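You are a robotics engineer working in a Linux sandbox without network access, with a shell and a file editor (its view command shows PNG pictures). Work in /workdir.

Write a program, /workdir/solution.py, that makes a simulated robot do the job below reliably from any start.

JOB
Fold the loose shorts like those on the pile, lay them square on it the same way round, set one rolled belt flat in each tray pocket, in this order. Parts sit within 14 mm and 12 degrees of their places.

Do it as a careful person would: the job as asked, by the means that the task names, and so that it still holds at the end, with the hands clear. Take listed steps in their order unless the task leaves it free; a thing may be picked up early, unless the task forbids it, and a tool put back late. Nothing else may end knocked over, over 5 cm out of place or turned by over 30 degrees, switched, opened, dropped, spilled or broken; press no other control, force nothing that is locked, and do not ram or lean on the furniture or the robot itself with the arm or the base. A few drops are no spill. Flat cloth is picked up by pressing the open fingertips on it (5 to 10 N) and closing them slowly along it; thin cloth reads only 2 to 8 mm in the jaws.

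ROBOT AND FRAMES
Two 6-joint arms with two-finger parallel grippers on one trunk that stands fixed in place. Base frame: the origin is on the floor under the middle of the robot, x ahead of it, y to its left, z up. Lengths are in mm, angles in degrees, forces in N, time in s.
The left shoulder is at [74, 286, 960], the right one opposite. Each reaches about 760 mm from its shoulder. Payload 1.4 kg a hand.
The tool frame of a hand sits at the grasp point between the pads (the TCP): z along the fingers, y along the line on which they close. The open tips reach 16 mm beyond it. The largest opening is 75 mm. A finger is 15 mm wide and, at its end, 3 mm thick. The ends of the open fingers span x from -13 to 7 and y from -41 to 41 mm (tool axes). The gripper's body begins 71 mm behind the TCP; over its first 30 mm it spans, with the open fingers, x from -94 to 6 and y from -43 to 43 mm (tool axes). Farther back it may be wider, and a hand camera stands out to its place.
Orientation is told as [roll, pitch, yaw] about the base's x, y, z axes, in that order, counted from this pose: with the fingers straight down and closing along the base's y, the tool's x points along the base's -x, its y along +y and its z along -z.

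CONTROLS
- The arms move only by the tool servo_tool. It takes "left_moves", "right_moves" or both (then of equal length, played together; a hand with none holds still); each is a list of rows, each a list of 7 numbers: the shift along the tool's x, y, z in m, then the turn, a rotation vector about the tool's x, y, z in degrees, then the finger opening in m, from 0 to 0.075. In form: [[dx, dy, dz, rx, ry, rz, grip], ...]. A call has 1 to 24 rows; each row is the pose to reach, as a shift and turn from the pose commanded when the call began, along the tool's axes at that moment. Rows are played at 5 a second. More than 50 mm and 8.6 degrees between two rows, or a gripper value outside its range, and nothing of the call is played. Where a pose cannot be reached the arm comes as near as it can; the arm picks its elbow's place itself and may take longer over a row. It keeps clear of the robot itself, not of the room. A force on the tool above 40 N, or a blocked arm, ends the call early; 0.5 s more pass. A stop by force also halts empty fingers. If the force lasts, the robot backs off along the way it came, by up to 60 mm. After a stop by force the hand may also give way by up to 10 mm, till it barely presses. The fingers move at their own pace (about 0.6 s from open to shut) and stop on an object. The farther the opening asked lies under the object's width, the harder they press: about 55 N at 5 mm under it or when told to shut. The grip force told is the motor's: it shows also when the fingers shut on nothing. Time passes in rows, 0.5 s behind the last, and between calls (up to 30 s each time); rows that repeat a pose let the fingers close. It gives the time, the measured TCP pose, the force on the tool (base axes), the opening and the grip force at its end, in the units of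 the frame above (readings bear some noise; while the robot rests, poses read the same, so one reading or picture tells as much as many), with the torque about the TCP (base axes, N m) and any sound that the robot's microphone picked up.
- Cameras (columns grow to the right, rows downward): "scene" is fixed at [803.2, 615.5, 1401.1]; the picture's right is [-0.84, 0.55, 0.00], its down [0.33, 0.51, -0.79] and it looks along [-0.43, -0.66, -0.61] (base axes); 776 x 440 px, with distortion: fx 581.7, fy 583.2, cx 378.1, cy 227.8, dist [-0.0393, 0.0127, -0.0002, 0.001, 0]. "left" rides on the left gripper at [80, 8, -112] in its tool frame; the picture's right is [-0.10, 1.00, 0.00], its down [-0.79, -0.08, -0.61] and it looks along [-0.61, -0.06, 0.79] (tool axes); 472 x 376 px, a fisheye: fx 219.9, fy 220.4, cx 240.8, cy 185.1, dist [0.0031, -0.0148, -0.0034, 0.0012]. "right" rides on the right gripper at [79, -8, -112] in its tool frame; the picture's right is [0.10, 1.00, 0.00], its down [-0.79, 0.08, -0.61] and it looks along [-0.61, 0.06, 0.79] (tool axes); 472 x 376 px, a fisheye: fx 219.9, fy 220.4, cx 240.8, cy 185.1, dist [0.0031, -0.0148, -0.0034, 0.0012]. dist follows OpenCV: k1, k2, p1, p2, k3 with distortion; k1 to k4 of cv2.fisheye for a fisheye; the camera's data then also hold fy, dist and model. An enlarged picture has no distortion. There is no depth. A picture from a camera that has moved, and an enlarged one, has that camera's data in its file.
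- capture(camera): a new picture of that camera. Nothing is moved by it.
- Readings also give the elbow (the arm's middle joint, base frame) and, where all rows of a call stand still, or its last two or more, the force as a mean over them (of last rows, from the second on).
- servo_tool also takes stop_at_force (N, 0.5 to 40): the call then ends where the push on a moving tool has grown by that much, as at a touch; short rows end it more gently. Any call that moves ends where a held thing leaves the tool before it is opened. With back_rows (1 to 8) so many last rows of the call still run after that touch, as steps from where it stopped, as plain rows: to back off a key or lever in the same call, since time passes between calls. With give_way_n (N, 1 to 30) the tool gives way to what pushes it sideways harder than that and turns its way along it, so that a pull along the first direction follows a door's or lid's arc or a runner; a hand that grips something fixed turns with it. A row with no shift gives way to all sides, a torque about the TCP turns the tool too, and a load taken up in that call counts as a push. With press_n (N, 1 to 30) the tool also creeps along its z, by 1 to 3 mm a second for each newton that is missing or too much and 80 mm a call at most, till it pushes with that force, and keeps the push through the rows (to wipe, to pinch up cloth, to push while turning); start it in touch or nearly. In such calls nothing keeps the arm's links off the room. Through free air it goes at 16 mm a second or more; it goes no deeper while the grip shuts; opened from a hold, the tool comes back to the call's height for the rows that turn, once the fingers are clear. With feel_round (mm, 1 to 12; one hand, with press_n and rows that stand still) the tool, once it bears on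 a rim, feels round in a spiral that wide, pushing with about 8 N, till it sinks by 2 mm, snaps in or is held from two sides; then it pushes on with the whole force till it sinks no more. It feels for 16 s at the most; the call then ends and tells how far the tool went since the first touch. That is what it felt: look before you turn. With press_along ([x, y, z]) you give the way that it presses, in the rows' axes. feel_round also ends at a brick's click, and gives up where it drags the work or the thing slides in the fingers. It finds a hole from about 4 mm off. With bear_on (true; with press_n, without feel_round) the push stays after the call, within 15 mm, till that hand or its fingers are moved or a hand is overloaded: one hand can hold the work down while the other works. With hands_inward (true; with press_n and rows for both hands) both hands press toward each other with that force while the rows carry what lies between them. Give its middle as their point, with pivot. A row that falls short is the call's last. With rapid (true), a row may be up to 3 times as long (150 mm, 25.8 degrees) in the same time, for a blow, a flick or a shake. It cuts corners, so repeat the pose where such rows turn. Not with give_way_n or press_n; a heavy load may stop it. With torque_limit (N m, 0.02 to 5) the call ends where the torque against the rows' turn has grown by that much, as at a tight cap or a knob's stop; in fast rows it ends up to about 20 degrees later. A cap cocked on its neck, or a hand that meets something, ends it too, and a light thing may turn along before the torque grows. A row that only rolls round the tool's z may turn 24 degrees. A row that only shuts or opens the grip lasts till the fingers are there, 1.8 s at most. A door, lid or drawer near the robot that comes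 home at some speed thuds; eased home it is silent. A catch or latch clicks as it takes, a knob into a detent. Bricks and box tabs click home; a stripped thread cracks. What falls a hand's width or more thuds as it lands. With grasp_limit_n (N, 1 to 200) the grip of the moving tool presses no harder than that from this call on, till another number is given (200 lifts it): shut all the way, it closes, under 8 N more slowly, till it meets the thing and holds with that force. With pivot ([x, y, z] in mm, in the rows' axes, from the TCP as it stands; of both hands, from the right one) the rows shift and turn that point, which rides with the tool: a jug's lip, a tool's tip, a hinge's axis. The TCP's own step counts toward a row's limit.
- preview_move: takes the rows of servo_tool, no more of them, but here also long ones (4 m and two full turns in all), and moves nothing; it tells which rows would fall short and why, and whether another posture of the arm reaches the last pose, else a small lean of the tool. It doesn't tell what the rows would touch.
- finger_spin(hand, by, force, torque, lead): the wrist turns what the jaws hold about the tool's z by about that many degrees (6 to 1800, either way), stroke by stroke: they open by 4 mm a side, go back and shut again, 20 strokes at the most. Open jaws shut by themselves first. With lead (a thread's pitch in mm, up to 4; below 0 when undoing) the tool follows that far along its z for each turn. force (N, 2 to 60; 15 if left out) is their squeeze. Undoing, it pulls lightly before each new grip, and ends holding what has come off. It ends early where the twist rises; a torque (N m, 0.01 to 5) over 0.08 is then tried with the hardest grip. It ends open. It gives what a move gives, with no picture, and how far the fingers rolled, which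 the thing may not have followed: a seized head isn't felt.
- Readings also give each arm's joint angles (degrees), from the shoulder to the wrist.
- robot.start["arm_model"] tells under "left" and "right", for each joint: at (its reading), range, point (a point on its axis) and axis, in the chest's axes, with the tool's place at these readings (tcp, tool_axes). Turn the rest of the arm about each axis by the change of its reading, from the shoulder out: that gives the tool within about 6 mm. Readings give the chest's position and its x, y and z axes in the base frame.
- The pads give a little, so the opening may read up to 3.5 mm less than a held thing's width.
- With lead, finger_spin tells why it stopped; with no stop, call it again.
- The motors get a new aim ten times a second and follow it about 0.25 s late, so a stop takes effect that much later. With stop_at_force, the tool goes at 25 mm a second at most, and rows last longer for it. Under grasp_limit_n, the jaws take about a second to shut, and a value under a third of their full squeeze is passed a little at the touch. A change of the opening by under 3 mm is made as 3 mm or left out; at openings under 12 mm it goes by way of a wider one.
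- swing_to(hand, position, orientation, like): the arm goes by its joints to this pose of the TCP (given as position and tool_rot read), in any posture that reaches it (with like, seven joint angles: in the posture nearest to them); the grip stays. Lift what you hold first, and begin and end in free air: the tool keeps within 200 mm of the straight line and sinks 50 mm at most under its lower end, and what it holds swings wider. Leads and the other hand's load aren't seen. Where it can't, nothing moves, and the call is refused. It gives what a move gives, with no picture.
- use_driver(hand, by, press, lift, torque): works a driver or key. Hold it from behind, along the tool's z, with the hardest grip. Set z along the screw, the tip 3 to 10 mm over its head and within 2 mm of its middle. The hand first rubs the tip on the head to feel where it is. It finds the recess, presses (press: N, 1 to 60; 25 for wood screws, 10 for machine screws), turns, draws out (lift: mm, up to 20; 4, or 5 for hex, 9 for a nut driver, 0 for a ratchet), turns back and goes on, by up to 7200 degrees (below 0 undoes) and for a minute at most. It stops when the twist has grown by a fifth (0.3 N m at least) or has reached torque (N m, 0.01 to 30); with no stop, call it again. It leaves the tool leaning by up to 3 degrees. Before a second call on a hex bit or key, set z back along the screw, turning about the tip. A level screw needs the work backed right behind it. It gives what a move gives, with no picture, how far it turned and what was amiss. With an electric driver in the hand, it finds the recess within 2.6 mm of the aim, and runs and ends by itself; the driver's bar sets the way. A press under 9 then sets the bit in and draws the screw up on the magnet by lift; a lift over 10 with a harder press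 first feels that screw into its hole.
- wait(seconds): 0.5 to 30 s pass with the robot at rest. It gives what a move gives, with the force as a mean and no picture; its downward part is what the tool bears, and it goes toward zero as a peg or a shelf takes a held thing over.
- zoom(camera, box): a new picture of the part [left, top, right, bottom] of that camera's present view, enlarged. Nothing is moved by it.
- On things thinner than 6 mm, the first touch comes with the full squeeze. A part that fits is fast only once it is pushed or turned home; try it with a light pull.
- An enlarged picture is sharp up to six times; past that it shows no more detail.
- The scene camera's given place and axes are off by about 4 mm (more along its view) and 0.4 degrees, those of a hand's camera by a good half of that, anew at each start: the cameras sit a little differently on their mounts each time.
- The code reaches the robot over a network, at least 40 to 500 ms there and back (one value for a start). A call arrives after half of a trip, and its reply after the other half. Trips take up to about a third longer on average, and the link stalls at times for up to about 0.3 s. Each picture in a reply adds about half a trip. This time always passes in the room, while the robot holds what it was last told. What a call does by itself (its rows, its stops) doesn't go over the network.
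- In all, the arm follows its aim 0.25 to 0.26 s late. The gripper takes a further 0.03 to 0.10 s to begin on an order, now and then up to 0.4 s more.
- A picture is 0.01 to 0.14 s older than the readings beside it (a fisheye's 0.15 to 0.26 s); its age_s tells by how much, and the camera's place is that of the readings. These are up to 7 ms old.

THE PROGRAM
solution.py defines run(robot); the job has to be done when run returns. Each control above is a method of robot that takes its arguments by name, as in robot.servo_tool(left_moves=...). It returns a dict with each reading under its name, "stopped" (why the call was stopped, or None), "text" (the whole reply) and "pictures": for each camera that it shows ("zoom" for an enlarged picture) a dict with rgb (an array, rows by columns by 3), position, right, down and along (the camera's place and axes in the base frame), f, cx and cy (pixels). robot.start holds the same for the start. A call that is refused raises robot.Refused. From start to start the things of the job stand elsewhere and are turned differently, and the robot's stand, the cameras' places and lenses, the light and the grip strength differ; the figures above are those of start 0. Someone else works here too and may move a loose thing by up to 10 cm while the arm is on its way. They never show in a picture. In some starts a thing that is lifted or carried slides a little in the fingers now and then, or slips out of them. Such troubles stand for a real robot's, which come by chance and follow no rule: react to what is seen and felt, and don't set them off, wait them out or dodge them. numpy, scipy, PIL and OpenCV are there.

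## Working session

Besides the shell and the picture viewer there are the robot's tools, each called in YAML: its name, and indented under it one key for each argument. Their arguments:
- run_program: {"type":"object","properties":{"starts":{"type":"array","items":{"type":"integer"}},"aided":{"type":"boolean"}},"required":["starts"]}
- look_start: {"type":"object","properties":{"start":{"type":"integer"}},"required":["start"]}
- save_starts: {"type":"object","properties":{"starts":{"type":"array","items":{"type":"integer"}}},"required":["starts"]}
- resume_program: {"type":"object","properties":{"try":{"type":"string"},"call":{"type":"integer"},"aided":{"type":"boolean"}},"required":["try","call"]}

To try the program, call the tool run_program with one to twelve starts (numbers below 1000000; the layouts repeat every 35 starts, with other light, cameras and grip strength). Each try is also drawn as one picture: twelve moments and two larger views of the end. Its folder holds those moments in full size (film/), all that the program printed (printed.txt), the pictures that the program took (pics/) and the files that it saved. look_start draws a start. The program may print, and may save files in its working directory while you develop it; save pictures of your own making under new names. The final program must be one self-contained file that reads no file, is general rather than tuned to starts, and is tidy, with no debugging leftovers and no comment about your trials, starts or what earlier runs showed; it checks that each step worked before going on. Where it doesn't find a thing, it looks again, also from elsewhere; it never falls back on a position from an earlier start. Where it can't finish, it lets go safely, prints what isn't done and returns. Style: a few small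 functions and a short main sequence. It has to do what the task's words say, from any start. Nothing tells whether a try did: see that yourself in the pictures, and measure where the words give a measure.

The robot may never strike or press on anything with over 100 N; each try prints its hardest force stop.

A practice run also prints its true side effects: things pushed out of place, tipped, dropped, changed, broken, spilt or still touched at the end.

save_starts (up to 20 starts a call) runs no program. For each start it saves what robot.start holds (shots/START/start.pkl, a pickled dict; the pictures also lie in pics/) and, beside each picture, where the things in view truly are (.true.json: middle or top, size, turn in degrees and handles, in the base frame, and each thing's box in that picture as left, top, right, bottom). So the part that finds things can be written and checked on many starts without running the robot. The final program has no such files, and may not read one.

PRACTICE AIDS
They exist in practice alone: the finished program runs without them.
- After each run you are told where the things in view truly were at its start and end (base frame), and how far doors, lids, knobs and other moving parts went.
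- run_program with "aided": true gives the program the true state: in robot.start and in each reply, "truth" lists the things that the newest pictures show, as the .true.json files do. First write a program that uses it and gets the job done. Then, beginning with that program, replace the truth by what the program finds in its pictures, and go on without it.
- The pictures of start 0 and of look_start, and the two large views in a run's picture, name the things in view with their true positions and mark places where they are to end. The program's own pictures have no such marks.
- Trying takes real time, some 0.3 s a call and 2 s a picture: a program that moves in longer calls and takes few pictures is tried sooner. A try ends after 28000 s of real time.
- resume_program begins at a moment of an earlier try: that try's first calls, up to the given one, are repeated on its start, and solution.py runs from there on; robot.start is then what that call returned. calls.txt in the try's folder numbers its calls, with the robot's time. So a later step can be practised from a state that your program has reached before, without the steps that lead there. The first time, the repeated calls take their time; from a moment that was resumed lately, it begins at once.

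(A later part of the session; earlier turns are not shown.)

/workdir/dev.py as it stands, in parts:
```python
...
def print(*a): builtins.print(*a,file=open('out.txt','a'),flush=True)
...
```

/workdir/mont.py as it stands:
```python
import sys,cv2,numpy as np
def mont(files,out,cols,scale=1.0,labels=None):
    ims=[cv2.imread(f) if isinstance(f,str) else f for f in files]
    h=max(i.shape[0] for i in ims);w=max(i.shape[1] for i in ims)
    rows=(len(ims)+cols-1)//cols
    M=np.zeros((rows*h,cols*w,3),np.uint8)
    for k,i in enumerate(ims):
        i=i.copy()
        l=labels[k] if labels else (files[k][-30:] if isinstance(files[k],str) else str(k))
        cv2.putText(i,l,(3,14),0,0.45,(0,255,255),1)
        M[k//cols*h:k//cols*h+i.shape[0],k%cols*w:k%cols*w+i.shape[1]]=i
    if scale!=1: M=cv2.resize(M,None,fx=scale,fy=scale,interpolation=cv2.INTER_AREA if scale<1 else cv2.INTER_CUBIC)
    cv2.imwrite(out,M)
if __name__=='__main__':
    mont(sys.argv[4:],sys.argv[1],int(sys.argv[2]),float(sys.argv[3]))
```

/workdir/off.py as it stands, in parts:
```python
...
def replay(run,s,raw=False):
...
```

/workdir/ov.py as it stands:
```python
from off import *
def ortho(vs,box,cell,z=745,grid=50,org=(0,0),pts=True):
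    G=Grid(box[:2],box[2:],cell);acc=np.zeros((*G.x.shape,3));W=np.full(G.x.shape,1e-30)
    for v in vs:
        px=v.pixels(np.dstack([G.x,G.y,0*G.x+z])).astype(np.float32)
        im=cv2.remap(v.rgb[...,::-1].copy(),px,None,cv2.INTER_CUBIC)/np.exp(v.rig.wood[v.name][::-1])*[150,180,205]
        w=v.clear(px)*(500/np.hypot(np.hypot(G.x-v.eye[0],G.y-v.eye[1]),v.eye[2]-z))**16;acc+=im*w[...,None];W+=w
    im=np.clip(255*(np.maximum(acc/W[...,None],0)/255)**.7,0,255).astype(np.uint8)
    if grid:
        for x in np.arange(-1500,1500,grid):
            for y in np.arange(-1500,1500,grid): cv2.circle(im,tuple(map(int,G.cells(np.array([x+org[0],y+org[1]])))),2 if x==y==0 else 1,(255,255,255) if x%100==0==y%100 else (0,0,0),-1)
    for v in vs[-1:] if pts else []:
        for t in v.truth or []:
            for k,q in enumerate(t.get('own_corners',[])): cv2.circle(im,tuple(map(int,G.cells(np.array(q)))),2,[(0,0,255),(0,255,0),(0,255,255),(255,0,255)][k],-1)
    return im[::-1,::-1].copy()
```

```bash
cd /workdir; cat src/d_cloth.py
```

```text
# ---------------------------------------------------------------- cloth in pictures

SIGHT = np.array([-0.61, 0.0, 0.79])  # where a hand's camera looks, in the tool frame
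WAIST = 364  # between the hands when they hold the waist's corners
PILE_TOP = TABLE + 32
SKEW = 9
TRIES = 3


def overlook(rig, hand, point, distance):
    """A picture of a point from as nearly straight above as the arm gets."""
    for tilt in range(0, 75, 5):
        rotation = tool(hand.bearing(point), tilt, 105 * hand.side)
        ray = spin(28 * np.cross(UP, rotation @ SIGHT) / np.hypot(*(rotation @ SIGHT)[:2])) @ rotation @ SIGHT
        pose = point - distance * ray - rotation @ CAMERA, rotation
        if hand.shortfall(*pose) < 3 and hand.stretch(*pose) < 7:
            break
    rig.move({hand: (hand.lifted(), None, 0)})
    rig.swing(hand, hand.posture(*pose))
    rig.move({hand: pose})
    return rig.look(hand)


def pieces(mask):
    """Outlines of the pieces of cloth in a mask, from right to left."""
    count, labels = cv2.connectedComponents(opened(mask, 20).astype(np.uint8))
    gaps = np.array([BENCH.clearance(labels != i) for i in range(1, count)])
    masks = [mask & (gap == gaps.min(0)) & (gap < 60) for gap in gaps]
    found = [BENCH.points(outline) for own in masks for outline in outlines(own, 5000)]
    return sorted(found, key=lambda outline: outline[:, 1].mean())


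def middle_of(outline):
    moments = cv2.moments(outline.astype(np.float32))
    return at(np.array([moments['m10'], moments['m01']]) / moments['m00'])


def corner(outline, heading):
    """The point of an outline that lies farthest along a heading."""
    return at(outline[(outline @ way(heading)[:2]).argmax()])


def other_corner(outline, tip, side):
    """The corner that lies a waist's width from the tip, outermost on the left (side 1) or right; or None."""
    before, after = (np.roll(outline, steps, axis=0) - outline for steps in (-10, 10))
    angles = (heading_of(after.T) - heading_of(before.T)) % 360
    outward = -side * wrap(heading_of((outline - tip[:2]).T) - heading_of(middle_of(outline) - tip))
    likely = (angles < 135) & (outward > 0) & (abs(apart(outline.T, tip) - WAIST + 15) < 45)
    return at(outline[likely][(angles - 5 * outward)[likely].argmin()]) if likely.any() else None


def inside_of(outline, tip):
    """The point on the cloth just inside a corner."""
    flanks = outline[abs(apart(outline.T, tip) - 25) < 2]
    return tip + 13 * way(heading_of(flanks.mean(0) - tip[:2]))


def rim(outline, point, heading):
    """Where the line from a point along a heading leaves the outline."""
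    along, across = ((outline - point[:2]) @ turn('z', heading)[:2, :2]).T
    return at(point) + along[abs(across) < abs(across).min() + 5].max() * way(heading)


def crotch_of(outline):
    """The bottom of the outline's deepest notch."""
    cells = BENCH.cells(outline)
    notches = cv2.convexityDefects(cells, cv2.convexHull(cells, returnPoints=False))[:, 0]
    return at(outline[notches[notches[:, 3].argmax(), 2]])


def gap_at(outline, point, heading):
    """Middle and width of the gap between the legs at the point."""
    along, across = ((outline - point[:2]) @ turn('z', heading)[:2, :2]).T
    near = across[abs(along) < 4]
    left, right = near[near > 0].min(initial=100), near[near < 0].max(initial=-100)
    return at(point) + (left + right) / 2 * way(heading + 90), left - right


def outline_in(world, views, middle, z):
    """The outline of the cloth that the views show about the middle."""
    mask = (vote(views, z, is_cloth) > 0.5) & (~world.pile_area | (apart(middle, world.pile) < 100))
    found = [BENCH.points(outline) for outline in outlines(mask, 1500)]
    if not found:
        raise Trouble('the shorts were lost from sight')
    return min(found, key=lambda outline: apart(middle_of(outline), middle))


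def sight_shorts(rig, world, middle, z=TABLE + 4):
    """The outline of the shorts lying about the middle, seen from both hands."""
    rig.move({hand: (at((350, middle[1] + 190 * hand.side), 1010), tool(0, 5), 0) for hand in rig.hands}, hold=1)
    return outline_in(world, [rig.look(hand) for hand in rig.hands], middle, z)


def outline_below(rig, world, middle, z):
    """The outline of the cloth about the middle, seen from above by the left hand."""
    sideways = way(rig.left.bearing(middle) + 90)
    views = [overlook(rig, rig.left, at(middle + s * sideways, z), 350) for s in (-80, 80)]
    return outline_in(world, views, middle, z)


def find_loose_corner(rig, world):
    """The other corner of the waist, or None if it doesn't lie free on the right."""
    held = rig.left.pose()[0]
    rig.move({rig.right: (at(held + [-305, -220, 0], 1000), tool(0, 5), 0)}, hold=1)
    return other_corner(outline_in(world, [rig.look(rig.right)], held - [300, 0, 0], TABLE + 5), held, -1)


def find_cloth(rig, world):
    """Find the heap and, to its left, the pile."""
    rig.rest(*rig.hands)
    views = [rig.look()] + [peek(rig, rig.left, at((470, y)), 330) for y in (150, 480, 800)]
    found = pieces(vote(views, TABLE + 20, is_cloth) > 0.6)
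    if len(found) < 2:
        raise Trouble('the shorts and the pile were not both found')
    world.heap, world.pile = middle_of(found[0]), middle_of(found[-1])
    world.pile_area = BENCH.clearance(~BENCH.fill(found[-1])) < 8


def peeping_corner(outline):
    """The tip of a flat corner that peeps out beside a flap on a heap's far side, and its seam's heading; or None."""
    cells, middle, corners = BENCH.cells(outline), middle_of(outline), []
    for *ends, bottom, depth in cv2.convexityDefects(cells, cv2.convexHull(cells, returnPoints=False))[:, 0]:
        flap, tip = sorted(outline[ends], key=lambda end: end[1])
        if depth * BENCH.cell / 256 > 9 and abs(heading_of(tip - middle[:2])) < 55 and apart(tip, outline[bottom]) < 30:
            corners.append((apart(tip, outline[bottom]), at(tip), (heading_of(flap - tip) + 196) % 360))
    return min(corners, key=lambda found: found[0])[1:] if corners else None


def find_tab(rig, world):
    """The corner of the waist that shows in the heap, and the heading of its side seam."""
    rig.rest(rig.left)
    tabs = []
    for offset in ((100, 20, 0), (120, 45, 0), (120, -10, 0), (80, 40, 0), (140, 20, 0)):
        view = overlook(rig, rig.left, world.heap + offset, 300)
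        tab = peeping_corner(outline_in(world, [view], world.heap, TABLE + 3))
        for other in tabs if tab else []:
            if apart(tab[0], other[0]) < 5:
                return (tab[0] + other[0]) / 2, (tab[1] + other[1]) / 2
        tabs += [tab] if tab else []
    raise Trouble('no corner of the waist shows')


# ---------------------------------------------------------------- handling cloth

def holds(hand, least=1, most=20):
    return least < hand.width < most


def check_hold(*hands):
    if not all(map(holds, hands)):
        raise Trouble('the shorts slipped out of the fingers')


def shut(rig, targets, **how):
    """Shut the fingers; cloth that shifts between them may end the first call early."""
    return rig.move(targets, **how) or rig.move(targets, **how)


def pinch(rig, hand, point, rotation, opening):
    """Press the open fingertips on flat cloth and shut them slowly. Tells whether they hold it."""
    position, _ = tips_at(at(point, TABLE + 1), rotation)
    rig.move({hand: (position + 150 * UP, rotation, opening)}, load=0)
    lowered = lower(rig, hand, (position, rotation), fully=False)
    if lowered and rig.move({hand: (position - 4 * UP, None)}, rows=7, push=7):
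        shut(rig, {hand: (None, None, 0)}, rows=7, hold=2, push=7)
    rig.move({hand: (position + 15 * UP, None)}, rows=4)
    hand.trim = np.zeros(3)
    return holds(hand)


def reaching(hand, point, heading):
    """The most upright tool, closing across the heading, that reaches a point on the table."""
    rotations = [tool(heading, tilt) for tilt in range(6, 48, 2)]
    beyond = point + 8 * way(hand.bearing(point))
    return next((rotation for rotation in rotations if hand.shortfall(*tips_at(beyond, rotation)) < 1), rotations[-1])


def leaning(hand, point, heading, least):
    """The pose at the point with jaws that close across the heading, leaned outward as far as the reach needs."""
    outward = way(hand.bearing(point))
    poses = [tips_at(point, spin(np.cross(outward, UP) * lean) @ tool(heading, 0)) for lean in range(least, 86, 5)]
    return next((pose for pose in poses if hand.shortfall(pose[0] + 12 * outward, pose[1]) < 1), poses[-1])


def lean_on(heading, side, bank, tilt):
    """Jaws that close across the heading, banked toward its left (side 1) or right and tilted along it."""
    return turn('z', heading) @ turn('x', side * bank) @ tool(0, tilt)


def edge_poses(edges, inside, height, opening):
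    """Targets with each hand's lower fingertip so far inside its edge, given as (point, rotation), and so high."""
    targets = {}
    for hand, (point, rotation) in edges.items():
        down = -np.sign(rotation[2, 1]) * rotation[:, 1]
        inward = -at(down, 0) / np.hypot(*down[:2])
        tip = TIP * rotation[:, 2] + (opening / 2 + 2) * down - 4 * abs(rotation[2, 0]) * UP
        targets[hand] = point + height * UP + inside * inward - tip, rotation, opening
    return targets


def feel_table(rig, hand, pose):
    """Press on downward from the pose till the table bears the fingertip; trim the hand to skim along there."""
    for below in (3, 8, 13, 18):
        rig.move({hand: (pose[0] - below * UP, None)}, rows=2, hold=1, push=3)
        borne = hand.pose()[0][2] - hand.goal[0][2]
        if borne > -2.5:
            break
    hand.trim[2] += min(borne - below - 2.5, 3)
    rig.move({hand: pose}, rows=2)


def scoop(rig, edges, opening, depth, feeler=None):
    """Slide the lower fingers under the edges and grip. The feeler first finds the table's height by touch."""
    def poses(inside, height, width=opening):
        return edge_poses(edges, inside, height, width)

    if not (rig.move(poses(-22, 90), load=0) and rig.move(poses(-22, 25), hold=1)):
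        return
    rig.settle(*edges)
    rig.move(poses(-22, 0), rows=5, hold=1)
    if feeler in edges:
        feel_table(rig, feeler, poses(-22, 0)[feeler])
    for height in (0, 3, 6):  # a fingertip that sticks on the table comes free higher up
        slid = rig.move(poses(depth, height), rows=3 if height else 8, hold=1)
        if slid and all(apart(hand.goal[0], hand.pose()[0]) < 12 for hand in edges):
            break
    shut(rig, poses(depth, 2.5, 0), rows=4, hold=2)
    rig.move(poses(depth - 10, 19, 0), rows=3)
    for hand in edges:
        hand.trim = np.zeros(3)


def withdraw(rig, edges, opening, depth):
    """Lay the edges down again and take the fingers out from under them."""
    rig.move(edge_poses(edges, depth - 8, 12, 0), rows=3)
    rig.move(edge_poses(edges, depth - 8, 8, opening), rows=3, hold=1)
    rig.move(edge_poses(edges, -35, 15, opening), rows=4)
    rig.move(edge_poses(edges, -35, 130, opening))


# ---------------------------------------------------------------- spreading and folding

def take_corner(rig, world):
    """The left hand takes the heap by the corner of the waist that shows."""
    left = rig.left
    for _ in range(TRIES):
        tip, seam = find_tab(rig, world)
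        point = tip + 10 * way(seam) + 7 * way(seam + 90)
        if pinch(rig, left, point, tool(seam - 90, left.tilt_for(point, 16) + 4), 36):
            break
    else:
        raise Trouble('the corner of the waist could not be pinched')
    rig.move({left: (at(tip, 850), tool(seam - 90, 40))}, step=25, load=1)
    world.ridge = 0


def retake_corner(rig, world):
    """The left hand takes badly spread or folded shorts by a corner of the waist: the left one, if both show."""
    left = rig.left
    for _ in range(TRIES):
        outline = outline_below(rig, world, world.waist + [-170, 60, 0], TABLE + 5)
        far = corner(outline, -15)
        tip = other_corner(outline, far, 1) if np.ptp(outline[:, 0]) > 380 else None
        if tip is None:
            point, heading, world.ridge = inside_of(outline, far), left.bearing(far), 55
        else:
            point, heading, world.ridge = inside_of(outline, tip), heading_of(far - tip) + 72, 108
        if pinch(rig, left, point, tool(heading, left.tilt_for(point, 16) + 4), 36):
            rig.move({left: (at(point, 850), tool(heading, left.tilt_for(point, 40)))}, step=25, load=1)
            return
    raise Trouble('the corner of the waist could not be pinched')


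def draw_out(rig, world):
    """The left hand lifts the shorts till they fall open, and draws them along the table."""
    left, y, roll = rig.left, np.clip(world.waist[1] + 100, 90, 170), world.ridge - 60

    def poses(stations):
        return {left: [(place, tool(-15, tilt, roll + more)) for place, tilt, more in stations]}

    end = np.array([700, y, 775])
    rig.move(poses([((520, (left.goal[0][1] + y) / 2, 1100), 70, 15), ((450, y, 1420), 105, 10)]), hold=2, load=3.5)
    check_hold(left)
    rig.move(poses([((330, y, 1290), 85, 5), ((330, y, 1130), 55, 0)]), step=30, load=2.5)
    rig.move(poses([((520, y, 880), 40, 0), (end, left.tilt_for(end), 0)]), step=30, load=0.5)
    check_hold(left)


def catch_corner(rig, world):
    """The right hand pinches the other corner of the waist; the shorts are drawn out anew if it is covered."""
    right = rig.right
    for _ in range(TRIES):
        tip = find_loose_corner(rig, world)
        if tip is None:
            rig.rest(right)
            draw_out(rig, world)
            continue
        edge = heading_of(rig.left.pose()[0] - tip)
        point = tip + 9 * way(edge) + 10 * way(edge + 95)
        if pinch(rig, right, point, tool(edge, right.tilt_for(point, 26) + 4), 36):
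            return
        rise(rig, right, 120)
    raise Trouble('the second corner of the waist could not be pinched')


def lay_out(rig, world):
    """Both hands lift the shorts by the waist, draw them forward over the table's edge and let go."""
    far, y = world.waist[:2]

    def poses(hand, stations):
        path = []
        for x, z, tilt in stations:
            point = np.array([x, y + hand.side * WAIST / 2, z])
            heading = np.clip(hand.bearing(point), -45, 55)
            roll = max(-90, heading - 90 + world.ridge * (hand is rig.left))
            path.append((point, tool(heading, max(tilt, hand.tilt_for(point) - 3), roll)))
        return path

    back = [(430, 1000, 45), (300, 1225, 62), (215, 1215, 60)]
    forth = [(215, 1180, 57), (far - 260, 990, 35), (far - 30, 790, 35), (far, 762, 35)]
    rig.move({hand: poses(hand, back) for hand in rig.hands}, step=30, hold=3, load=1.8)
    rig.move({hand: poses(hand, forth) for hand in rig.hands}, step=30, hold=1, load=0)
    check_hold(*rig.hands)
    rig.move({hand: (None, None, 25) for hand in rig.hands}, hold=1)
    rig.move({hand: (hand.goal[0] + [5, -4 * hand.side, 90], None) for hand in rig.hands})


def find_spine(rig, world):
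    """Where to pinch the waist's middle and the two inseams, a little right of the line between them."""
    outline = sight_shorts(rig, world, world.waist - [230, 0, 0])
    crotch, hips = crotch_of(outline), world.waist - [70, 0, 0]
    if cv2.contourArea(outline.astype(np.float32)) < 185000 or apart(crotch, world.waist - [257, 0, 0]) > 50:
        raise Trouble('the shorts do not lie flat')
    middle = (rim(outline, hips, 90) + rim(outline, hips, -90)) / 2
    heading = heading_of(middle - crotch)
    gaps = [gap_at(outline, crotch - s * way(heading), heading) for s in range(30, 125, 5)]
    nearest = max(world.edge + 25, 325, middle[1] + 165)
    gap = [gaps[0][0], *(point for point, width in gaps if width < 58 and point[0] > nearest)][-1]
    heading = heading_of(middle - gap)
    rig.rest(rig.right)
    top = rim(outline_in(world, [overlook(rig, rig.left, hips, 300)], hips, TABLE + 4), middle, heading)
    rig.rest(rig.left)
    return top - 24 * way(heading) - 9 * way(heading + 90), gap, heading


def take_spine(rig, world):
    """The right hand draws the legs together and pinches both inseams; the left one pinches the waist's middle."""
    left, right = rig.hands
    top, gap, heading = find_spine(rig, world)
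    rotation = reaching(right, gap, heading)
    pinch(rig, right, gap, rotation, 75)
    for _ in range(TRIES):
        rig.move({right: (None, None, 30)}, hold=1)
        if pinch(rig, right, gap - 7 * way(heading + 90), rotation, 72) and right.width > 2.5:
            break
    else:
        raise Trouble('the inseams could not be pinched')
    rig.move({right: leaning(right, at(gap, TABLE + 22), heading, 50)})
    if not any(pinch(rig, left, top, reaching(left, top, heading), 65) for _ in range(TRIES)):
        raise Trouble('the waist could not be pinched')
    world.spine = top, gap


def fold_along(rig, world):
    """Lift the shorts by their middle line, so that the halves hang together, and draw them onto the table."""
    span, heading = apart(*world.spine) - 4, 18
    end = at((335 + span * way(heading)[0], world.waist[1] + 205), 0)

    def ends(stations):
        return [(end + top, end - span * way(heading) + gap) for top, gap in stations]

    def paths(pairs):
        left, right = [], []
        for top, gap in pairs:
            gap, along = top + (gap - top) * span / np.linalg.norm(gap - top), heading_of(top - gap)
            left.append(leaning(rig.left, top, along, 25))
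            right.append(leaning(rig.right, gap, along, int(np.interp(rig.right.radius(gap), [250, 400], [20, 45]))))
        return {rig.left: left, rig.right: right}

    up = [((-20, -248, 1000), (0, -276, 980)), ((-45, -302, 1120), (-10, -366, 1050))]
    down = [((-45, -302, 1080), (-10, -366, 1000)), ((-35, -302, 1020), (-7, -250, 950)),
            ((-20, -295, 895), (-4, -185, 885)), ((-12, -185, 858), (-3, -110, 825)),
            ((-5, -70, 778), (0, -40, 772)), ((0, 0, 758), (0, 0, 758))]
    up, down = paths([[at(point, 830) for point in world.spine]] + ends(up)), paths(ends(down))
    rig.move(up, step=30, hold=4, load=1.8)
    rig.move({hand: down[hand][:2] for hand in rig.hands}, step=25, hold=2, load=1)
    rig.move({hand: down[hand][2:] for hand in rig.hands}, step=25, hold=1, load=0)
    check_hold(*rig.hands)
    rig.move({hand: (None, None, 25) for hand in rig.hands}, hold=1)
    rig.move({hand: (hand.goal[0] + [0, 20 * hand.side, 165 + 35 * hand.side], None) for hand in rig.hands})
    world.half = at(end), heading


def take_middle(rig, world):
    """Both hands take the halved shorts by their edges, half way along. One that misses a layer reaches farther."""
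    top, heading = world.half
    station = top - 110 * way(heading + 90) - 226 * way(heading)
    heading -= SKEW
    rig.rest(rig.right)
    outline = sight_shorts(rig, world, station, TABLE + 6)
    edges = {hand: (rim(outline, station, heading + 90 * hand.side) + hover * UP,
                    lean_on(heading - yaw, -hand.side, bank, 0))
             for hand, hover, yaw, bank in zip(rig.hands, (1, -1), (-6, 12), (54, 66))}
    for depth, least, most in ((36, 3.3, 7), (41, 3.3, 7), (46, 2.4, 20), (46, 2.4, 20)):
        scoop(rig, edges, 45, depth, feeler=rig.right)
        limits = {rig.left: (least,), rig.right: (least, most)}  # an open edge that reads thick is only bunched up
        edges = {hand: edges[hand] for hand in edges if not holds(hand, *limits[hand])}
        if not edges:
            return
        withdraw(rig, edges, 45, depth)
    raise Trouble('the halved shorts could not be taken up')


def fold_across(rig, world):
    """Lift the halved shorts by their middle and lay them down again, the waist on top."""
    end = at((390, np.clip(world.pile[1] - 540, min(world.waist[1] - 30, 150), 150)), 0)
    breadth = apart(rig.left.goal[0], rig.right.goal[0]) - 3

    def poses(hand, stations):
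        return [(end + [x, (breadth / 2 + out) * hand.side, z], lean_on(hand.side * yaw, -hand.side, bank, tilt))
                for x, out, z, bank, yaw, tilt in stations]

    up = [(100, 0, 900, 65, 15, 0), (230, 0, 1020, 75, 30, 0), (290, 0, 1030, 80, 35, 0)]
    down = [(280, 0, 990, 80, 35, 0), (230, 0, 950, 75, 25, 0), (75, 0, 800, 60, 5, 15),
            (35, 0, 775, 55, 0, 20), (0, 0, 770, 55, 0, 20)]
    away = [(-5, 60, 795, 55, 0, 20), (-5, 80, 850, 55, 0, 20), (-5, 80, 930, 30, 0, 10)]
    rig.move({hand: (at(hand.goal[0], 880), None) for hand in rig.hands}, step=30, load=1)
    rig.move({hand: poses(hand, up) for hand in rig.hands}, step=30, hold=3, load=1.8)
    rig.move({hand: poses(hand, down) for hand in rig.hands}, step=25, hold=1, load=0)
    check_hold(*rig.hands)
    rig.move({hand: (None, None, 20) for hand in rig.hands}, hold=1)
    rig.move({hand: poses(hand, away) for hand in rig.hands})
    world.packet = at(end + [110, -15, 0])
```

```bash
cd /workdir; cat src/e_pile.py src/f_main.py; cat x11.py; cat dev.py
```

```text
# ---------------------------------------------------------------- onto the pile

def lie_of(outline):
    """Middle, heading and size of folded shorts that have their folds toward the robot and on the left."""
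    def slant(side):
        first, last = (rim(outline, middle_of(outline) + s * way(side + 90), side) for s in (-85, 85))
        return wrap(heading_of(last - first) - side - 90)

    heading = 0
    for _ in range(4):
        heading += (slant(heading + 90) + slant(heading + 180)) / 2
    axes = turn('z', heading)[:2, :2]
    low, high = (outline @ axes).min(0), (outline @ axes).max(0)
    return at(axes @ (low + high) / 2), heading, high - low


def left_to_go(path):
    return np.r_[np.cumsum(np.hypot(*np.diff(path, axis=0).T)[::-1])[::-1], 0]


def trail(path, heading):
    """The headings that a towed packet takes: it swings into line fast on the table, slowly on the pile."""
    headings = [heading]
    for step, on_table in zip(np.diff(path, axis=0), np.interp(left_to_go(path), [100, 400], [0, 1])):
        share, course = np.degrees(np.hypot(*step) / (290 - 190 * on_table)), heading_of(step) + 13 * on_table
        middle = headings[-1] + share / 2 * np.sin(np.radians(course - headings[-1]))
        headings.append(headings[-1] + share * np.sin(np.radians(course - middle)))
    return np.array(headings)


def plan_tow(hand, start, heading, goal, final):
    """A path for the held corner, with the headings, that brings the packet to the goal at the final heading."""
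    shares = np.linspace(0, 1, 25)

    def path(knots):
        return CubicSpline(shares[::6], [start[:2], *knots.reshape(4, 2)])(shares)

    def misses(knots):
        points = path(knots)
        headings, steps = trail(points, heading), np.diff(points, axis=0).T
        steering, lengths = wrap(heading_of(steps) - headings[:-1]), np.hypot(*steps)
        middle_miss = points[-1] - goal[:2] - 180 * (way(headings[-1]) - way(final))[:2]
        return np.r_[middle_miss, 3 * (headings[-1] - final), (0.01 + 0.03 * shares[1:] ** 2) * steering,
                     0.5 * np.maximum(abs(steering) - 60, 0), 0.03 * lengths, 0.2 * np.diff(lengths),
                     2 * np.maximum(np.hypot(*(points - hand.base[:2]).T) - 748, 0)]

    lead = apart(start, goal) / 3 * way(final)[:2]
    guess = [start[:2] + (goal[:2] - start[:2]) * s - 4 * s * (1 - s) * lead for s in (0.25, 0.5, 0.75, 1)]
    points = path(least_squares(misses, np.ravel(guess), max_nfev=60).x)
    return points, trail(points, heading)


def flat_grip(hand, point, heading):
    """The pose with flat jaws at the point, the fingers as near to the heading as the reach allows."""
    radius, bearing = hand.radius(point), hand.bearing(point)
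    swing = np.interp(radius, [480, 600, 700, 750], [60, 45, 25, 8])
    bank = np.interp(radius, [340, 480, 600, 700, 750], [35, 50, 62, 70, 76])
    rotation = lean_on(bearing + np.clip(heading - bearing, -swing, 26) + 90, -1, bank, 0)
    return point - 10 * rotation[:, 2], rotation


def silhouette(grid, view, outline, floor, thickness):
    """The table that a flat thing hides from a view."""
    scales = [(view.eye[2] - TABLE) / (view.eye[2] - floor - share * thickness) for share in (0, 0.5, 1)]
    casts = [view.eye[:2] + (outline - view.eye[:2]) * np.reshape(scale, (-1, 1)) for scale in scales]
    return np.any([grid.fill(cast) for cast in casts], axis=0)


def watch_tow(rig, world):
    """A picture of the towed packet and the pile from the right hand, held high beside them."""
    share = np.interp(world.pile[1], [430, 850], [0, 1])
    rig.swing(rig.right, np.array([30, 30, 55, 30, 55, -112]) + share * np.array([35, 0, 0, -5, 25, 0]))
    return rig.look(rig.right)


def sight_turn(view, pile, shape, held, expected):
    """How far a shape has turned about the held point: the best match of its and the pile's silhouette."""
    grid = Grid((held[0] - 250, held[0] + 450), (held[1] - 480, held[1] + 300), 3.0)
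    *colours, seen = grid.sample(view, TABLE)
    evidence = np.pad(seen * (1.0 * is_cloth(*colours) - is_wood(*colours)), 12).astype(np.float32)
    under, beside = silhouette(grid, view, pile, TABLE + 4, 26), grid.clearance(~grid.fill(pile))
    slips = np.hypot(*np.mgrid[-12:13, -12:13]) ** 2

    def match(angle):
        outline = held[:2] + shape @ turn('z', angle)[:2, :2].T
        columns, rows = np.clip(grid.cells(outline), 0, np.subtract(beside.shape[::-1], 1)).T
        floor = np.maximum(np.interp(beside[rows, columns], [0, 70], [PILE_TOP, TABLE]),
                           held[2] - 8 - 0.4 * np.linalg.norm(shape, axis=1))
        hidden = (under | silhouette(grid, view, outline, floor + 4, 18)).astype(np.float32)
        return (cv2.matchTemplate(evidence, hidden, cv2.TM_CCORR) - 1.25 * slips).max() - 0.1 * (angle - expected) ** 2

    return max(expected + np.arange(-25, 26), key=match)


def take_packet(rig, world):
    """The left hand takes the folded shorts by their near left corner."""
    hand = rig.left
    rig.move({rig.right: (None, None, 0)})
    rig.rest(rig.right)
    world.pile_outline = outline_below(rig, world, world.pile, PILE_TOP - 8)
    place, facing, _ = lie_of(world.pile_outline)
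    for _ in range(TRIES):
        outline = outline_below(rig, world, world.packet, TABLE + 14)
        middle, heading, size = lie_of(outline)
        for inset in range(45, 95, 5):
            edge = rim(outline, middle + (size[1] / 2 - inset) * way(heading + 90), heading + 180)
            held = edge + 12 * way(heading)
            goal = place + turn('z', facing - heading) @ (held - middle)
            if hand.radius(goal) < 740:
                break
        rotation = flat_grip(hand, edge, heading + 35)[1]
        rig.swing(hand, hand.posture(at(edge, 930), rotation))
        edges = {hand: (edge + 3 * UP, rotation)}
        scoop(rig, edges, 70, 8)
        if holds(hand, 2.4):
            pull = heading + heading_of((-88, 150 - inset))
            world.tow = held, goal, pull, facing - heading, 0.93 * (outline[::4] - held[:2])
            return
        withdraw(rig, edges, 70, 16)
    raise Trouble('the folded shorts could not be taken up')


def tow(rig, world):
    """Tow the folded shorts onto the pile in legs, steering by how they are seen to turn."""
    hand, (point, goal, pull, final, shape) = rig.left, world.tow
    fingers, turned = heading_of(hand.goal[1][:, 2]), 0
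    for rest in (430, 280, 170, 85, 0):
        points, headings = plan_tow(hand, point, pull + turned, goal, pull + final)
        to_go = left_to_go(points)
        leg = [i for i in range(1, len(points)) if to_go[i] >= rest][::-int(np.ceil(24 / to_go[-2]))][::-1]
        if not leg:
            continue
        heights = np.interp(to_go, [0, 80], [PILE_TOP + 26, PILE_TOP + 38])
        path = [flat_grip(hand, at(points[i], heights[i]), fingers + headings[i] - pull) for i in leg]
        rig.move({hand: path}, step=45, hold=1, load=0.7)
        rig.settle(hand, within=4 if rest else 2)
        check_hold(hand)
        if rest:
            point = at(points[leg[-1]], heights[leg[-1]])
            view, expected = watch_tow(rig, world), headings[leg[-1]] - pull
            turned = sight_turn(view, world.pile_outline[::4], shape, point, expected) + 5  # the top leads the outline


def leave_packet(rig, world):
    """Draw the fingers off the folded shorts, and see that they lie square on the pile."""
    hand, (place, facing, size) = rig.left, lie_of(world.pile_outline)
    rig.move({hand: (hand.goal[0] - 6 * UP, None)}, load=0)
    rig.move({hand: (None, None, 28)}, rows=2, hold=1)
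    clear = hand.goal[0] - 45 * hand.goal[1][:, 2] - 25 * way(facing)
    rig.move({hand: [(clear, None), (clear + 80 * UP, None)]})
    hand.trim = np.zeros(3)
    rig.rest(rig.right)
    middle, heading, extent = lie_of(outline_below(rig, world, world.pile, PILE_TOP + 10))
    rig.rest(hand)
    if apart(middle, place) > 20 or abs(heading - facing) > 12 or (extent - size).max() > 35:
        raise Trouble('the shorts do not lie square on the pile')
# ---------------------------------------------------------------- the job

def let_go(rig):
    """Set down what the hands hold, open them and take them clear."""
    for hand in rig.hands:
        hand.restart()
        if hand.grip == 0 and hand.width > 1:
            rig.move({hand: (at(hand.goal[0], min(hand.goal[0][2], 810)), None)}, step=25)
    rig.move({hand: (None, None, min(75, hand.width + 25)) for hand in rig.hands}, hold=1)
    rig.rest(*rig.hands)


def attempt(rig, world, goal, steps):
    """Take the steps toward a goal. Tells whether they all worked."""
    try:
        for step in steps:
            step(rig, world)
        return True
    except (Trouble, rig.robot.Refused) as trouble:
        print(f'Not done: {goal} ({trouble}).')
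        let_go(rig)
        return False


FOLDING = [take_corner, draw_out, catch_corner, lay_out, take_spine, fold_along, take_middle, fold_across]


def run(robot):
    rig, world = Rig(robot), World()
    if attempt(rig, world, 'the shorts and the belts', [survey, find_cloth]):
        attempt(rig, world, 'folding and stacking the shorts', [clear_table, *FOLDING, take_packet, tow, leave_packet])
        attempt(rig, world, 'filling the tray', [fill_tray])
for n in 'lie_of find_spine raised_belts set_aside'.split(): traced(n)
for n in 'pinch scoop'.split(): traced(n,widths)
REF={}
def shorts_truth(*vs):
    for v in vs:
        for t in v.truth or []:
            if 'own_corners' in t: return t
_move=Rig.move
def move(s,targets,**k):
    r=_move(s,targets,**k);import sys
    if sys._getframe(1).f_code.co_name=='scoop' and (k.get('hold') and k.get('rows')):
        print('     sc',k.get('rows'),*[f"{h.name[0]} e={h.pose()[0]-h.goal[0]} F={np.array(NOW['r'][h.name+'_wrist_force'])} T={h.trim[2]:.1f}" for h in targets])
    return r
Rig.move=move
_turn=sight_turn
def sight_turn(view,pile,shape,held,expected):
    a=_turn(view,pile,shape,held,expected);t=shorts_truth(view)
    if t and 'P' in REF:
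        P=np.array(t['own_corners']+[t['neck']])@[1,1j,0];Q=REF['P'];r=((P-P.mean())*(Q-Q.mean()).conj()).sum()
        print('turn expected %.1f seen %.1f rigid %.1f'%(expected,a,np.degrees(np.angle(r))),held)
    else: print('turn expected %.1f seen %.1f'%(expected,a))
    return a
_folded=outline_below
def outline_below(rig,world,middle,z):
    o=_folded(rig,world,middle,z);T=[t for e in LOG[-2:] for t in e['truth'] or []];s=[t for t in T if 'own_corners' in t]
    if s and z<760: REF['P']=np.array(s[0]['own_corners']+[s[0]['neck']])@[1,1j,0]
    return o
_leave=leave_packet
def leave_packet(rig,world):
    try: _leave(rig,world)
    except Trouble as e: print('TROUBLE',e)
    try: scene(rig,world.pile,480)
    except Exception: pass
    T=[t for e in LOG[:-4:-1] for t in e['truth'] or []];s=[t for t in T if 'own_corners' in t];p=[t for t in T if t['name'].startswith('folded') and t['centre'][2]>758]
    if s and p:
        s,p=s[0],p[0];R=turn('z',p['yaw']+90);f=lambda k:((np.array(s[k])-p['centre'])@R).round().astype(int).tolist()
        print('RESULT centre',f('centre'),'corners',f('corners'),'own',f('own_corners'),'neck',f('neck'),s['top_z'],s['lies_open'],p['centre'],p['yaw'])
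def run(robot): steps(robot,survey,find_cloth,clear_table,*FOLDING,take_packet,tow,leave_packet,fill_tray)


# ======== development wrapper
import pickle,time,traceback
np.set_printoptions(precision=1,suppress=True,linewidth=200)
import builtins
def print(*a): builtins.print(*a,file=open('out.txt','a'),flush=True)
LOG=[];STATES=[];NOW={'t':0};T0=time.time()
_call,_look=Rig.call,Rig.look
def call(s,control,**a):
    r=_call(s,control,**a);NOW['t']=r.get('time_s',NOW['t']);NOW['r']=r
    ex=[l[:170] for l in r['text'].split('\n') if l and not l.startswith(('left_','right_','chest','time_s','left joints','right joints','truth','stops so far','hardest','stopped in'))] if control in('servo_tool','swing_to') else []
    if ex or r.get('stopped'): print('   !!',NOW['t'],control,r.get('stopped'),ex)
    return r
def look(s,hand=None,box=None):
    v=View(s,hand,s.call('zoom',camera=hand.name if hand else 'scene',box=box)['pictures']['zoom']) if box else _look(s,hand);r=NOW['r'];pic=dict(r['pictures']['zoom' if box else v.name])
    import sys;f=sys._getframe(1);tag=f.f_code.co_name+'<'+f.f_back.f_code.co_name
    e=dict(pic=pic,cam=v.name,q=v.q,opening=v.opening,truth=r.get('truth'),t=NOW['t'],tag=tag,cal=(s.left.errors,s.right.errors,s.mounts,s.wood),pose={h.name:h.pose() for h in s.hands})
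    pic['rgb']=cv2.imencode('.png',pic['rgb'])[1]
    LOG.append(e);open('log.pkl','ab').write(pickle.dumps(e));v.truth=r.get('truth');v.index=len(LOG)-1
    return v
Rig.call,Rig.look=call,look
def say(rig,tag,*hs):
    for h in hs or rig.hands:
        p,R=h.pose();print(f"{tag} t={NOW['t']} {h.name[0]} p={p} e={p-h.goal[0]} re={twist(R@h.goal[1].T)} w={h.width} q={h.q.astype(int)}")
def mark(rig,world,name):
    st=dict(hands=[h.__dict__ for h in rig.hands],mounts=rig.mounts,wood=rig.wood,scores=rig.scores,world=world.__dict__)
    STATES.append((name,NOW['t'],pickle.dumps(st)));pickle.dump(STATES,open('states.pkl','wb'));print('==',name,'t',NOW['t'],'real',int(time.time()-T0))
def restore(robot):
    import zlib,base64
    st=pickle.loads(zlib.decompress(base64.b64decode(STATE[min(STATE,key=lambda t:abs(t-robot.start['time_s']))])));rig=Rig.__new__(Rig);rig.robot=robot;rig.mounts=st['mounts'];rig.wood=st['wood'];rig.scores=st['scores']
    rig.left,rig.right=rig.hands=tuple(Hand.__new__(Hand) for _ in 'lr')
    for h,d in zip(rig.hands,st['hands']): h.__dict__=d
    world=World();world.__dict__.update(st['world']);return rig,world
def steps(robot,*fs):
    rig,world=restore(robot) if STATE else (Rig(robot),World())
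    names=[f.__name__ for f in fs]
    try:
        for f in fs[names.index(FROM) if FROM in names else 0:]:
            mark(rig,world,f.__name__);f(rig,world)
        mark(rig,world,'end')
    except Exception: print(traceback.format_exc()[-1500:]);builtins.print(traceback.format_exc()[-150:])
    rig.look()
def traced(name,after=None):
    f=globals()[name]
    def g(*a,**k):
        r=f(*a,**k)
        short=lambda x: x.name if isinstance(x,Hand) else '' if isinstance(x,(Rig,World,View)) else 'R' if getattr(x,'shape',0)==(3,3) else '..' if getattr(x,'size',0)>24 else '('+' '.join(map(short,x))+')' if isinstance(x,(tuple,list)) else '{'+' '.join(short(k)+':'+short(v) for k,v in x.items())+'}' if isinstance(x,dict) else f'{x:.1f}' if isinstance(x,float) else str(x)
        print(f"{NOW['t']:.0f} {name}",short(a),'->',short(r))
        if after: after(*a)
        return r
    globals()[name]=g
def scene(rig,p,size):
    "enlarged scene picture round a point"
    v=View(rig,None,SCENE[0]);c=v.pixels(np.array(p,float));r=size/2*v.focus[0]/np.linalg.norm(v.eye-p);H,W=v.rgb.shape[:2]
    return rig.look(None,[int(max(0,c[0]-r*1.3)),int(max(0,c[1]-r*.8)),int(min(W,c[0]+r*1.3)),int(min(H,c[1]+r*.8))])
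SCENE=[]
_steps=steps
def steps(robot,*fs):
    SCENE.append(robot.capture(camera='scene')['pictures']['scene']);_steps(robot,*fs)
def cloth_truth(*vs):
    for v in vs:
        for t in v.truth or []:
            if 'own_corners' in t: return np.array(t['own_corners'])
def widths(rig,*a): print('      w',rig.left.width,rig.right.width)
```

```bash
cd /workdir; cat ev.py; cat t72.py; cat pv.py; cat sm.sh lg.sh; sed -i "s/'folded_outline' in e\['tag'\]/('folded_outline' in e['tag'] or 'outline_below' in e['tag'])/" ev.py; ls runs | tail -14
```

```text
# ev.py run starts: ortho views of the packet before the tow, and on the pile
from ov import *
ims=[];lab=[]
for s in map(int,sys.argv[2].split(',')):
    rig,V=replay(sys.argv[1],s);O=[v for v in V if 'folded_outline' in v.e['tag']]
    for k,z in ((0,768),(2,754),(len(O)-2,782))[:len(O)//2]:
        vs=O[k:k+2];T=[t for v in (vs if k==2 else O[:2]) for t in v.truth or [] if ('own_corners' in t if k==2 else t['name'].startswith('folded') and t['centre'][2]>760)]
        c=np.array(T[0]['centre']) if T else vs[0].eye;ims.append(ortho(vs,(c[0]-200,c[0]+200,c[1]-210,c[1]+210),1.25,z,50,c[:2],k>0));lab.append(f'{s} {k}')
    while len(ims)%3: ims.append(ims[-1]*0);lab.append('')
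mont(ims,'v/a.png',6,.85,lab)
from off import *
import re
for run,ss in [a.split(':') for a in sys.argv[1:]]:
  for s in map(int,ss.split(',')):
    rig,V=replay(run,s);O=[v for v in V if 'folded_outline' in v.e['tag']]
    if len(O)<6: continue
    f=lambda vs:[t for v in vs for t in v.truth or [] if 'own_corners' in t][0]
    a,b=f(O[-4:-2]),f(O[-2:]);Q,P=[np.array(t['own_corners']+[t['neck']])@[1,1j,0] for t in (a,b)]
    r=np.degrees(np.angle(((P-P.mean())*(Q-Q.mean()).conj()).sum()))
    txt=open(glob.glob(f'runs/{run}_start{s}')[0]+'/out.txt').read()
    L=re.findall(r'lie_of \(\.\.\) -> \(\[(.*?)\] (\S+) \[(.*?)\]',txt);T=re.findall(r'turn expected (\S+) seen (\S+) rigid (\S+)',txt)
    want=float(L[0][1])-float(L[-3][1])
    print(s,'pile',L[0][1],L[0][0].split()[:2],'want %.0f got %.0f'%(want,r),'outline err %.0f'%(float(L[-1][1])-float(L[0][1])),' | '.join('%.0f %.0f %.0f'%tuple(float(x)-want for x in t) for t in T))
# pv.py run start first [cols] [scale]: logged pictures in order
from off import *
run=sys.argv[1];ims=[];lab=[]
for s in map(int,sys.argv[2].split(',')):
    rig,V=replay(run,s);sel=sys.argv[3]
    W=[V[int(i)] for i in sel.split(',')] if sel[-1].isdigit() else [v for v in V if any(t in v.name+':'+v.e['tag'] for t in sel.split(','))]
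    for v in W:
        im=(255*(v.rgb[...,::-1]/255.)**.75).astype(np.uint8).copy()
        for t in v.truth or []:
            for k,q in enumerate(t.get('own_corners',[])): cv2.circle(im,tuple(map(int,v.pixels(q))),4,[(0,0,255),(0,255,0),(0,255,255),(255,0,255)][k],-1)
        k=min(560/im.shape[1],380/im.shape[0]);ims.append(cv2.resize(im,None,fx=k,fy=k,interpolation=cv2.INTER_AREA));lab.append(f'{s} {V.index(v)} {v.e["tag"]}')
mont(ims,'v/a.png',int(sys.argv[4]) if len(sys.argv)>4 else 3,float(sys.argv[5]) if len(sys.argv)>5 else .8,lab)
#!/bin/bash
r=$1;shift
for s in "$@"; do echo "--- $s"; grep -E "^(flat|half|folded|RESULT|TROUBLE|turn|left_b|.*Trouble:|.*Error)|lie_of|!!|scoop|^      w|     sc" runs/${r}_start$s/out.txt | sed -z 's/\n      w/ w/g' | sed 's/ 740\. *\]/]/g; s/; the commanded pose is now the measured one//; s/servo_tool//; s/ hand out of reach, approached as far as the arm can//' | cut -c1-200; done
#!/bin/bash
# lg.sh run from-stage starts...
r=$1;f=$2;shift;shift
for s in "$@"; do echo "=== $s"; sed -n "/== $f/,\$p" runs/${r}_start$s/out.txt | grep -v '^  File\|^    [a-z~^ ]*[a-z~^(]\{3\}\|^ t=\|^Trace\|^== \(flat\|half\|folded\|ending\)' | sed 's/ hand out of reach, approached as far as the arm can//; s/ 740\. *\]/]/g; s/; the commanded pose is now the measured one//; s/servo_tool//' | tr -d "'" | cut -c1-${W:-190} | sed -z 's/\n      w/ w/g'; done
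093_start63
093_start77
094_start64
094_start67
094_start68
094_start70
094_start71
094_start72
094_start73
094_start76
094_start78
094_start89
094_start90
094_start95
```

```bash
cd /workdir; sed -i "s/if 'folded_outline' in v.e\['tag'\]/if 'folded_outline' in v.e['tag'] or 'outline_below<take_packet' in v.e['tag'] or 'outline_below<leave_packet' in v.e['tag']/" ev.py t72.py; python3 -c "
from off import *
rig,V=replay('094',68);print([(i,v.e['tag']) for i,v in enumerate(V)][-40:])"; ./sm.sh 094 68 72 | tail -60
```

```text
[(59, 'rounds<steps'), (60, 'rounds<steps'), (61, 'find_loose_corner<catch_corner'), (62, 'find_loose_corner<catch_corner'), (63, 'find_loose_corner<catch_corner'), (64, 'overlook<outline_below'), (65, 'overlook<outline_below'), (66, 'rounds<steps'), (67, 'rounds<steps'), (68, 'find_loose_corner<catch_corner'), (69, 'sight_shorts<find_spine'), (70, 'sight_shorts<find_spine'), (71, 'overlook<find_spine'), (72, 'sight_shorts<take_middle'), (73, 'sight_shorts<take_middle'), (74, 'overlook<outline_below'), (75, 'overlook<outline_below'), (76, 'overlook<outline_below'), (77, 'overlook<outline_below'), (78, 'watch_tow<tow'), (79, 'watch_tow<tow'), (80, 'watch_tow<tow'), (81, 'watch_tow<tow'), (82, 'overlook<outline_below'), (83, 'overlook<outline_below'), (84, 'scene<leave_packet'), (85, 'peek<search'), (86, 'peek<search'), (87, 'peek<search'), (88, 'peek<search'), (89, 'peek<search'), (90, 'peek<search'), (91, 'peek<search'), (92, 'peek<search'), (93, 'peek<search'), (94, 'peek<search'), (95, 'peek<search'), (96, 'raised_belts<g'), (97, 'raised_belts<g'), (98, 'steps<steps')]
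--- 68
      w 3.4 30.2 w 3.4 8.1 w 4.2 49.8
TROUBLE the second corner of the waist could not be pinched w 5.3 24.9 w 3.4 2.0
TROUBLE the shorts do not lie flat
   !! 577.7  stopped in row 5 (left hand): the held thing left the tool [] w 4.2 24.9
TROUBLE the second corner of the waist could not be pinched w 2.2 24.9 w 2.2 5.0 w 0.0 0.0 w 0.0 4.2 w 4.8 4.2
     sc 5 l e=[-2.7 -0.6 -0.9] F=[-1.3 -0.9  0.6] T=-2.4 r e=[-0.2  0.3  0.4] F=[-1.8 -1.1  1.6] T=-1.2
     sc 8 l e=[-1.2  4.2 -3.9] F=[ 1.6  1.6 -0.7] T=-2.4 r e=[ 3.  -4.1 -0.4] F=[-2.4 -2.2  1.6] T=-5.9
864 scoop ( {left:([462.8 283.5 741. ] R) right:([502.9  30.5 739. ] R)} 45 36) -> None w 7.6 5.3
896 lie_of (..) -> ([429.5 693.2] 2.7 [273.4 303. ])
907 lie_of (..) -> ([489.5 143.6] 6.0 [282.5 295.4])
     sc 5 l e=[-1.4 -0.2 -0.6] F=[-0.3  1.3  1.7] T=-1.6
     sc 8 l e=[-2.4  0.2 -1.8] F=[-1.5 -0.7  0.6] T=-1.6
921 scoop ( {left:([347.6 232.  743. ] R)} 70 8) -> None w 7.8 0.0
turn expected -70.8 seen -68.8 rigid -66.2 [553.3 465.  810. ]
turn expected -31.5 seen -40.5 rigid -39.3 [531.7 623.5 810. ]
turn expected -21.0 seen -23.0 rigid -19.8 [464.8 708.8 810. ]
turn expected -0.3 seen -5.3 rigid -0.5 [360.2 717.6 810. ]
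953 lie_of (..) -> ([429.5 693.2] 2.7 [273.4 303. ])
970 lie_of (..) -> ([414.2 680.3] -1.3 [280.7 329.5])
TROUBLE the shorts do not lie square on the pile
RESULT centre [-21, 2, 19] corners [[-118, 140, 39], [-162, -127, 9], [42, -180, 21], [130, 111, 20]] own [[42, -180, 21], [-11, -167, 1], [107, -54, 52], [114, -64, 24]] neck [130, 111, 20] 818.0 0.3
--- 72
      w 2.5 29.5 w 2.5 4.3 w 2.9 50.0 w 2.9 4.3
   !! 455.1  stopped in row 4 (right hand): the held thing left the tool [] w 0.0 0.4 w 0.0 4.0 w 7.6 4.0
     sc 5 l e=[0.1 1.2 4.3] F=[-5.8 -3.2  1.5] T=3.9 r e=[-0.1 -0.5  6.9] F=[-1.4 -0.9  1.1] T=4.8
     sc 8 l e=[-0.8  3.2 -1.1] F=[ 1.7  1.6 -1.4] T=3.9 r e=[ 1.3 -1.6  6.2] F=[-4.4 -2.1  0.9] T=3.0
537 scoop ( {left:([472.4 287.8 741. ] R) right:([513.2  30.2 739. ] R)} 45 36) -> None w 4.3 4.3
567 lie_of (..) -> ([391.1 671. ] 4.8 [276.4 302.1])
576 lie_of (..) -> ([484.5 128.4] 0.7 [268.  305.4])
     sc 5 l e=[ 1.9 -0.5  2.5] F=[0.6 0.5 2.7] T=0.3
     sc 8 l e=[-0.7 -1.6  0.9] F=[-1.1  0.   0.4] T=0.3
593 scoop ( {left:([351.9 234.5 743. ] R)} 70 8) -> None w 6.8 0.0
turn expected -60.0 seen -60.0 rigid -57.5 [522.3 445.6 810. ]
turn expected -24.2 seen -36.2 rigid -31.3 [498.4 603.  810. ]
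turn expected -16.5 seen -18.5 rigid -13.7 [434.1 697.5 810. ]
turn expected 5.6 seen 1.6 rigid 9.5 [325.2 702.  810. ]
624 lie_of (..) -> ([391.1 671. ] 4.8 [276.4 302.1])
640 lie_of (..) -> ([383.  660.1] 3.0 [274.9 324.3])
RESULT centre [-11, -4, 19] corners [[127, 121, 13], [-110, 142, 34], [-148, -136, 14], [68, -173, -22]] own [[76, -166, -14], [14, -178, -13], [116, -36, 46], [98, -62, 18]] neck [127, 103, 18] 817.0
   !! 689.0  stopped in row 6 (right hand): the held thing left the tool []
```

```bash
cd /workdir; cat > ev.py <<'E'
# ev.py run starts: ortho views of the packet before the tow, and on the pile
from ov import *
ims=[];lab=[]
for s in map(int,sys.argv[2].split(',')):
    rig,V=replay(sys.argv[1],s);O=[v for v in V if 'folded_outline' in v.e['tag'] or 'outline_below' in v.e['tag']]
    W=[V.index(v) for v in V if 'sight_shorts<take_middle' in v.e['tag']];O=[v for v in O if W and V.index(v)>W[-1]]
    for k,z in ((0,768),(2,754),(len(O)-2,782))[:len(O)//2]:
        vs=O[k:k+2];T=[t for v in (vs if k==2 else O[:2]) for t in v.truth or [] if ('own_corners' in t if k==2 else t['name'].startswith('folded') and t['centre'][2]>760)]
        c=np.array(T[0]['centre']) if T else vs[0].eye;ims.append(ortho(vs,(c[0]-200,c[0]+200,c[1]-210,c[1]+210),1.25,z,50,c[:2],k>0));lab.append(f'{s} {k}')
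    while len(ims)%3: ims.append(ims[-1]*0);lab.append('')
mont(ims,'v/a.png',6,.85,lab)
E
python3 ev.py 094 68,72; cp v/a.png v/b.png; python3 ev.py 093 51,52,54,57,58,59,61,63,77,144
```

```text
(no output)
```

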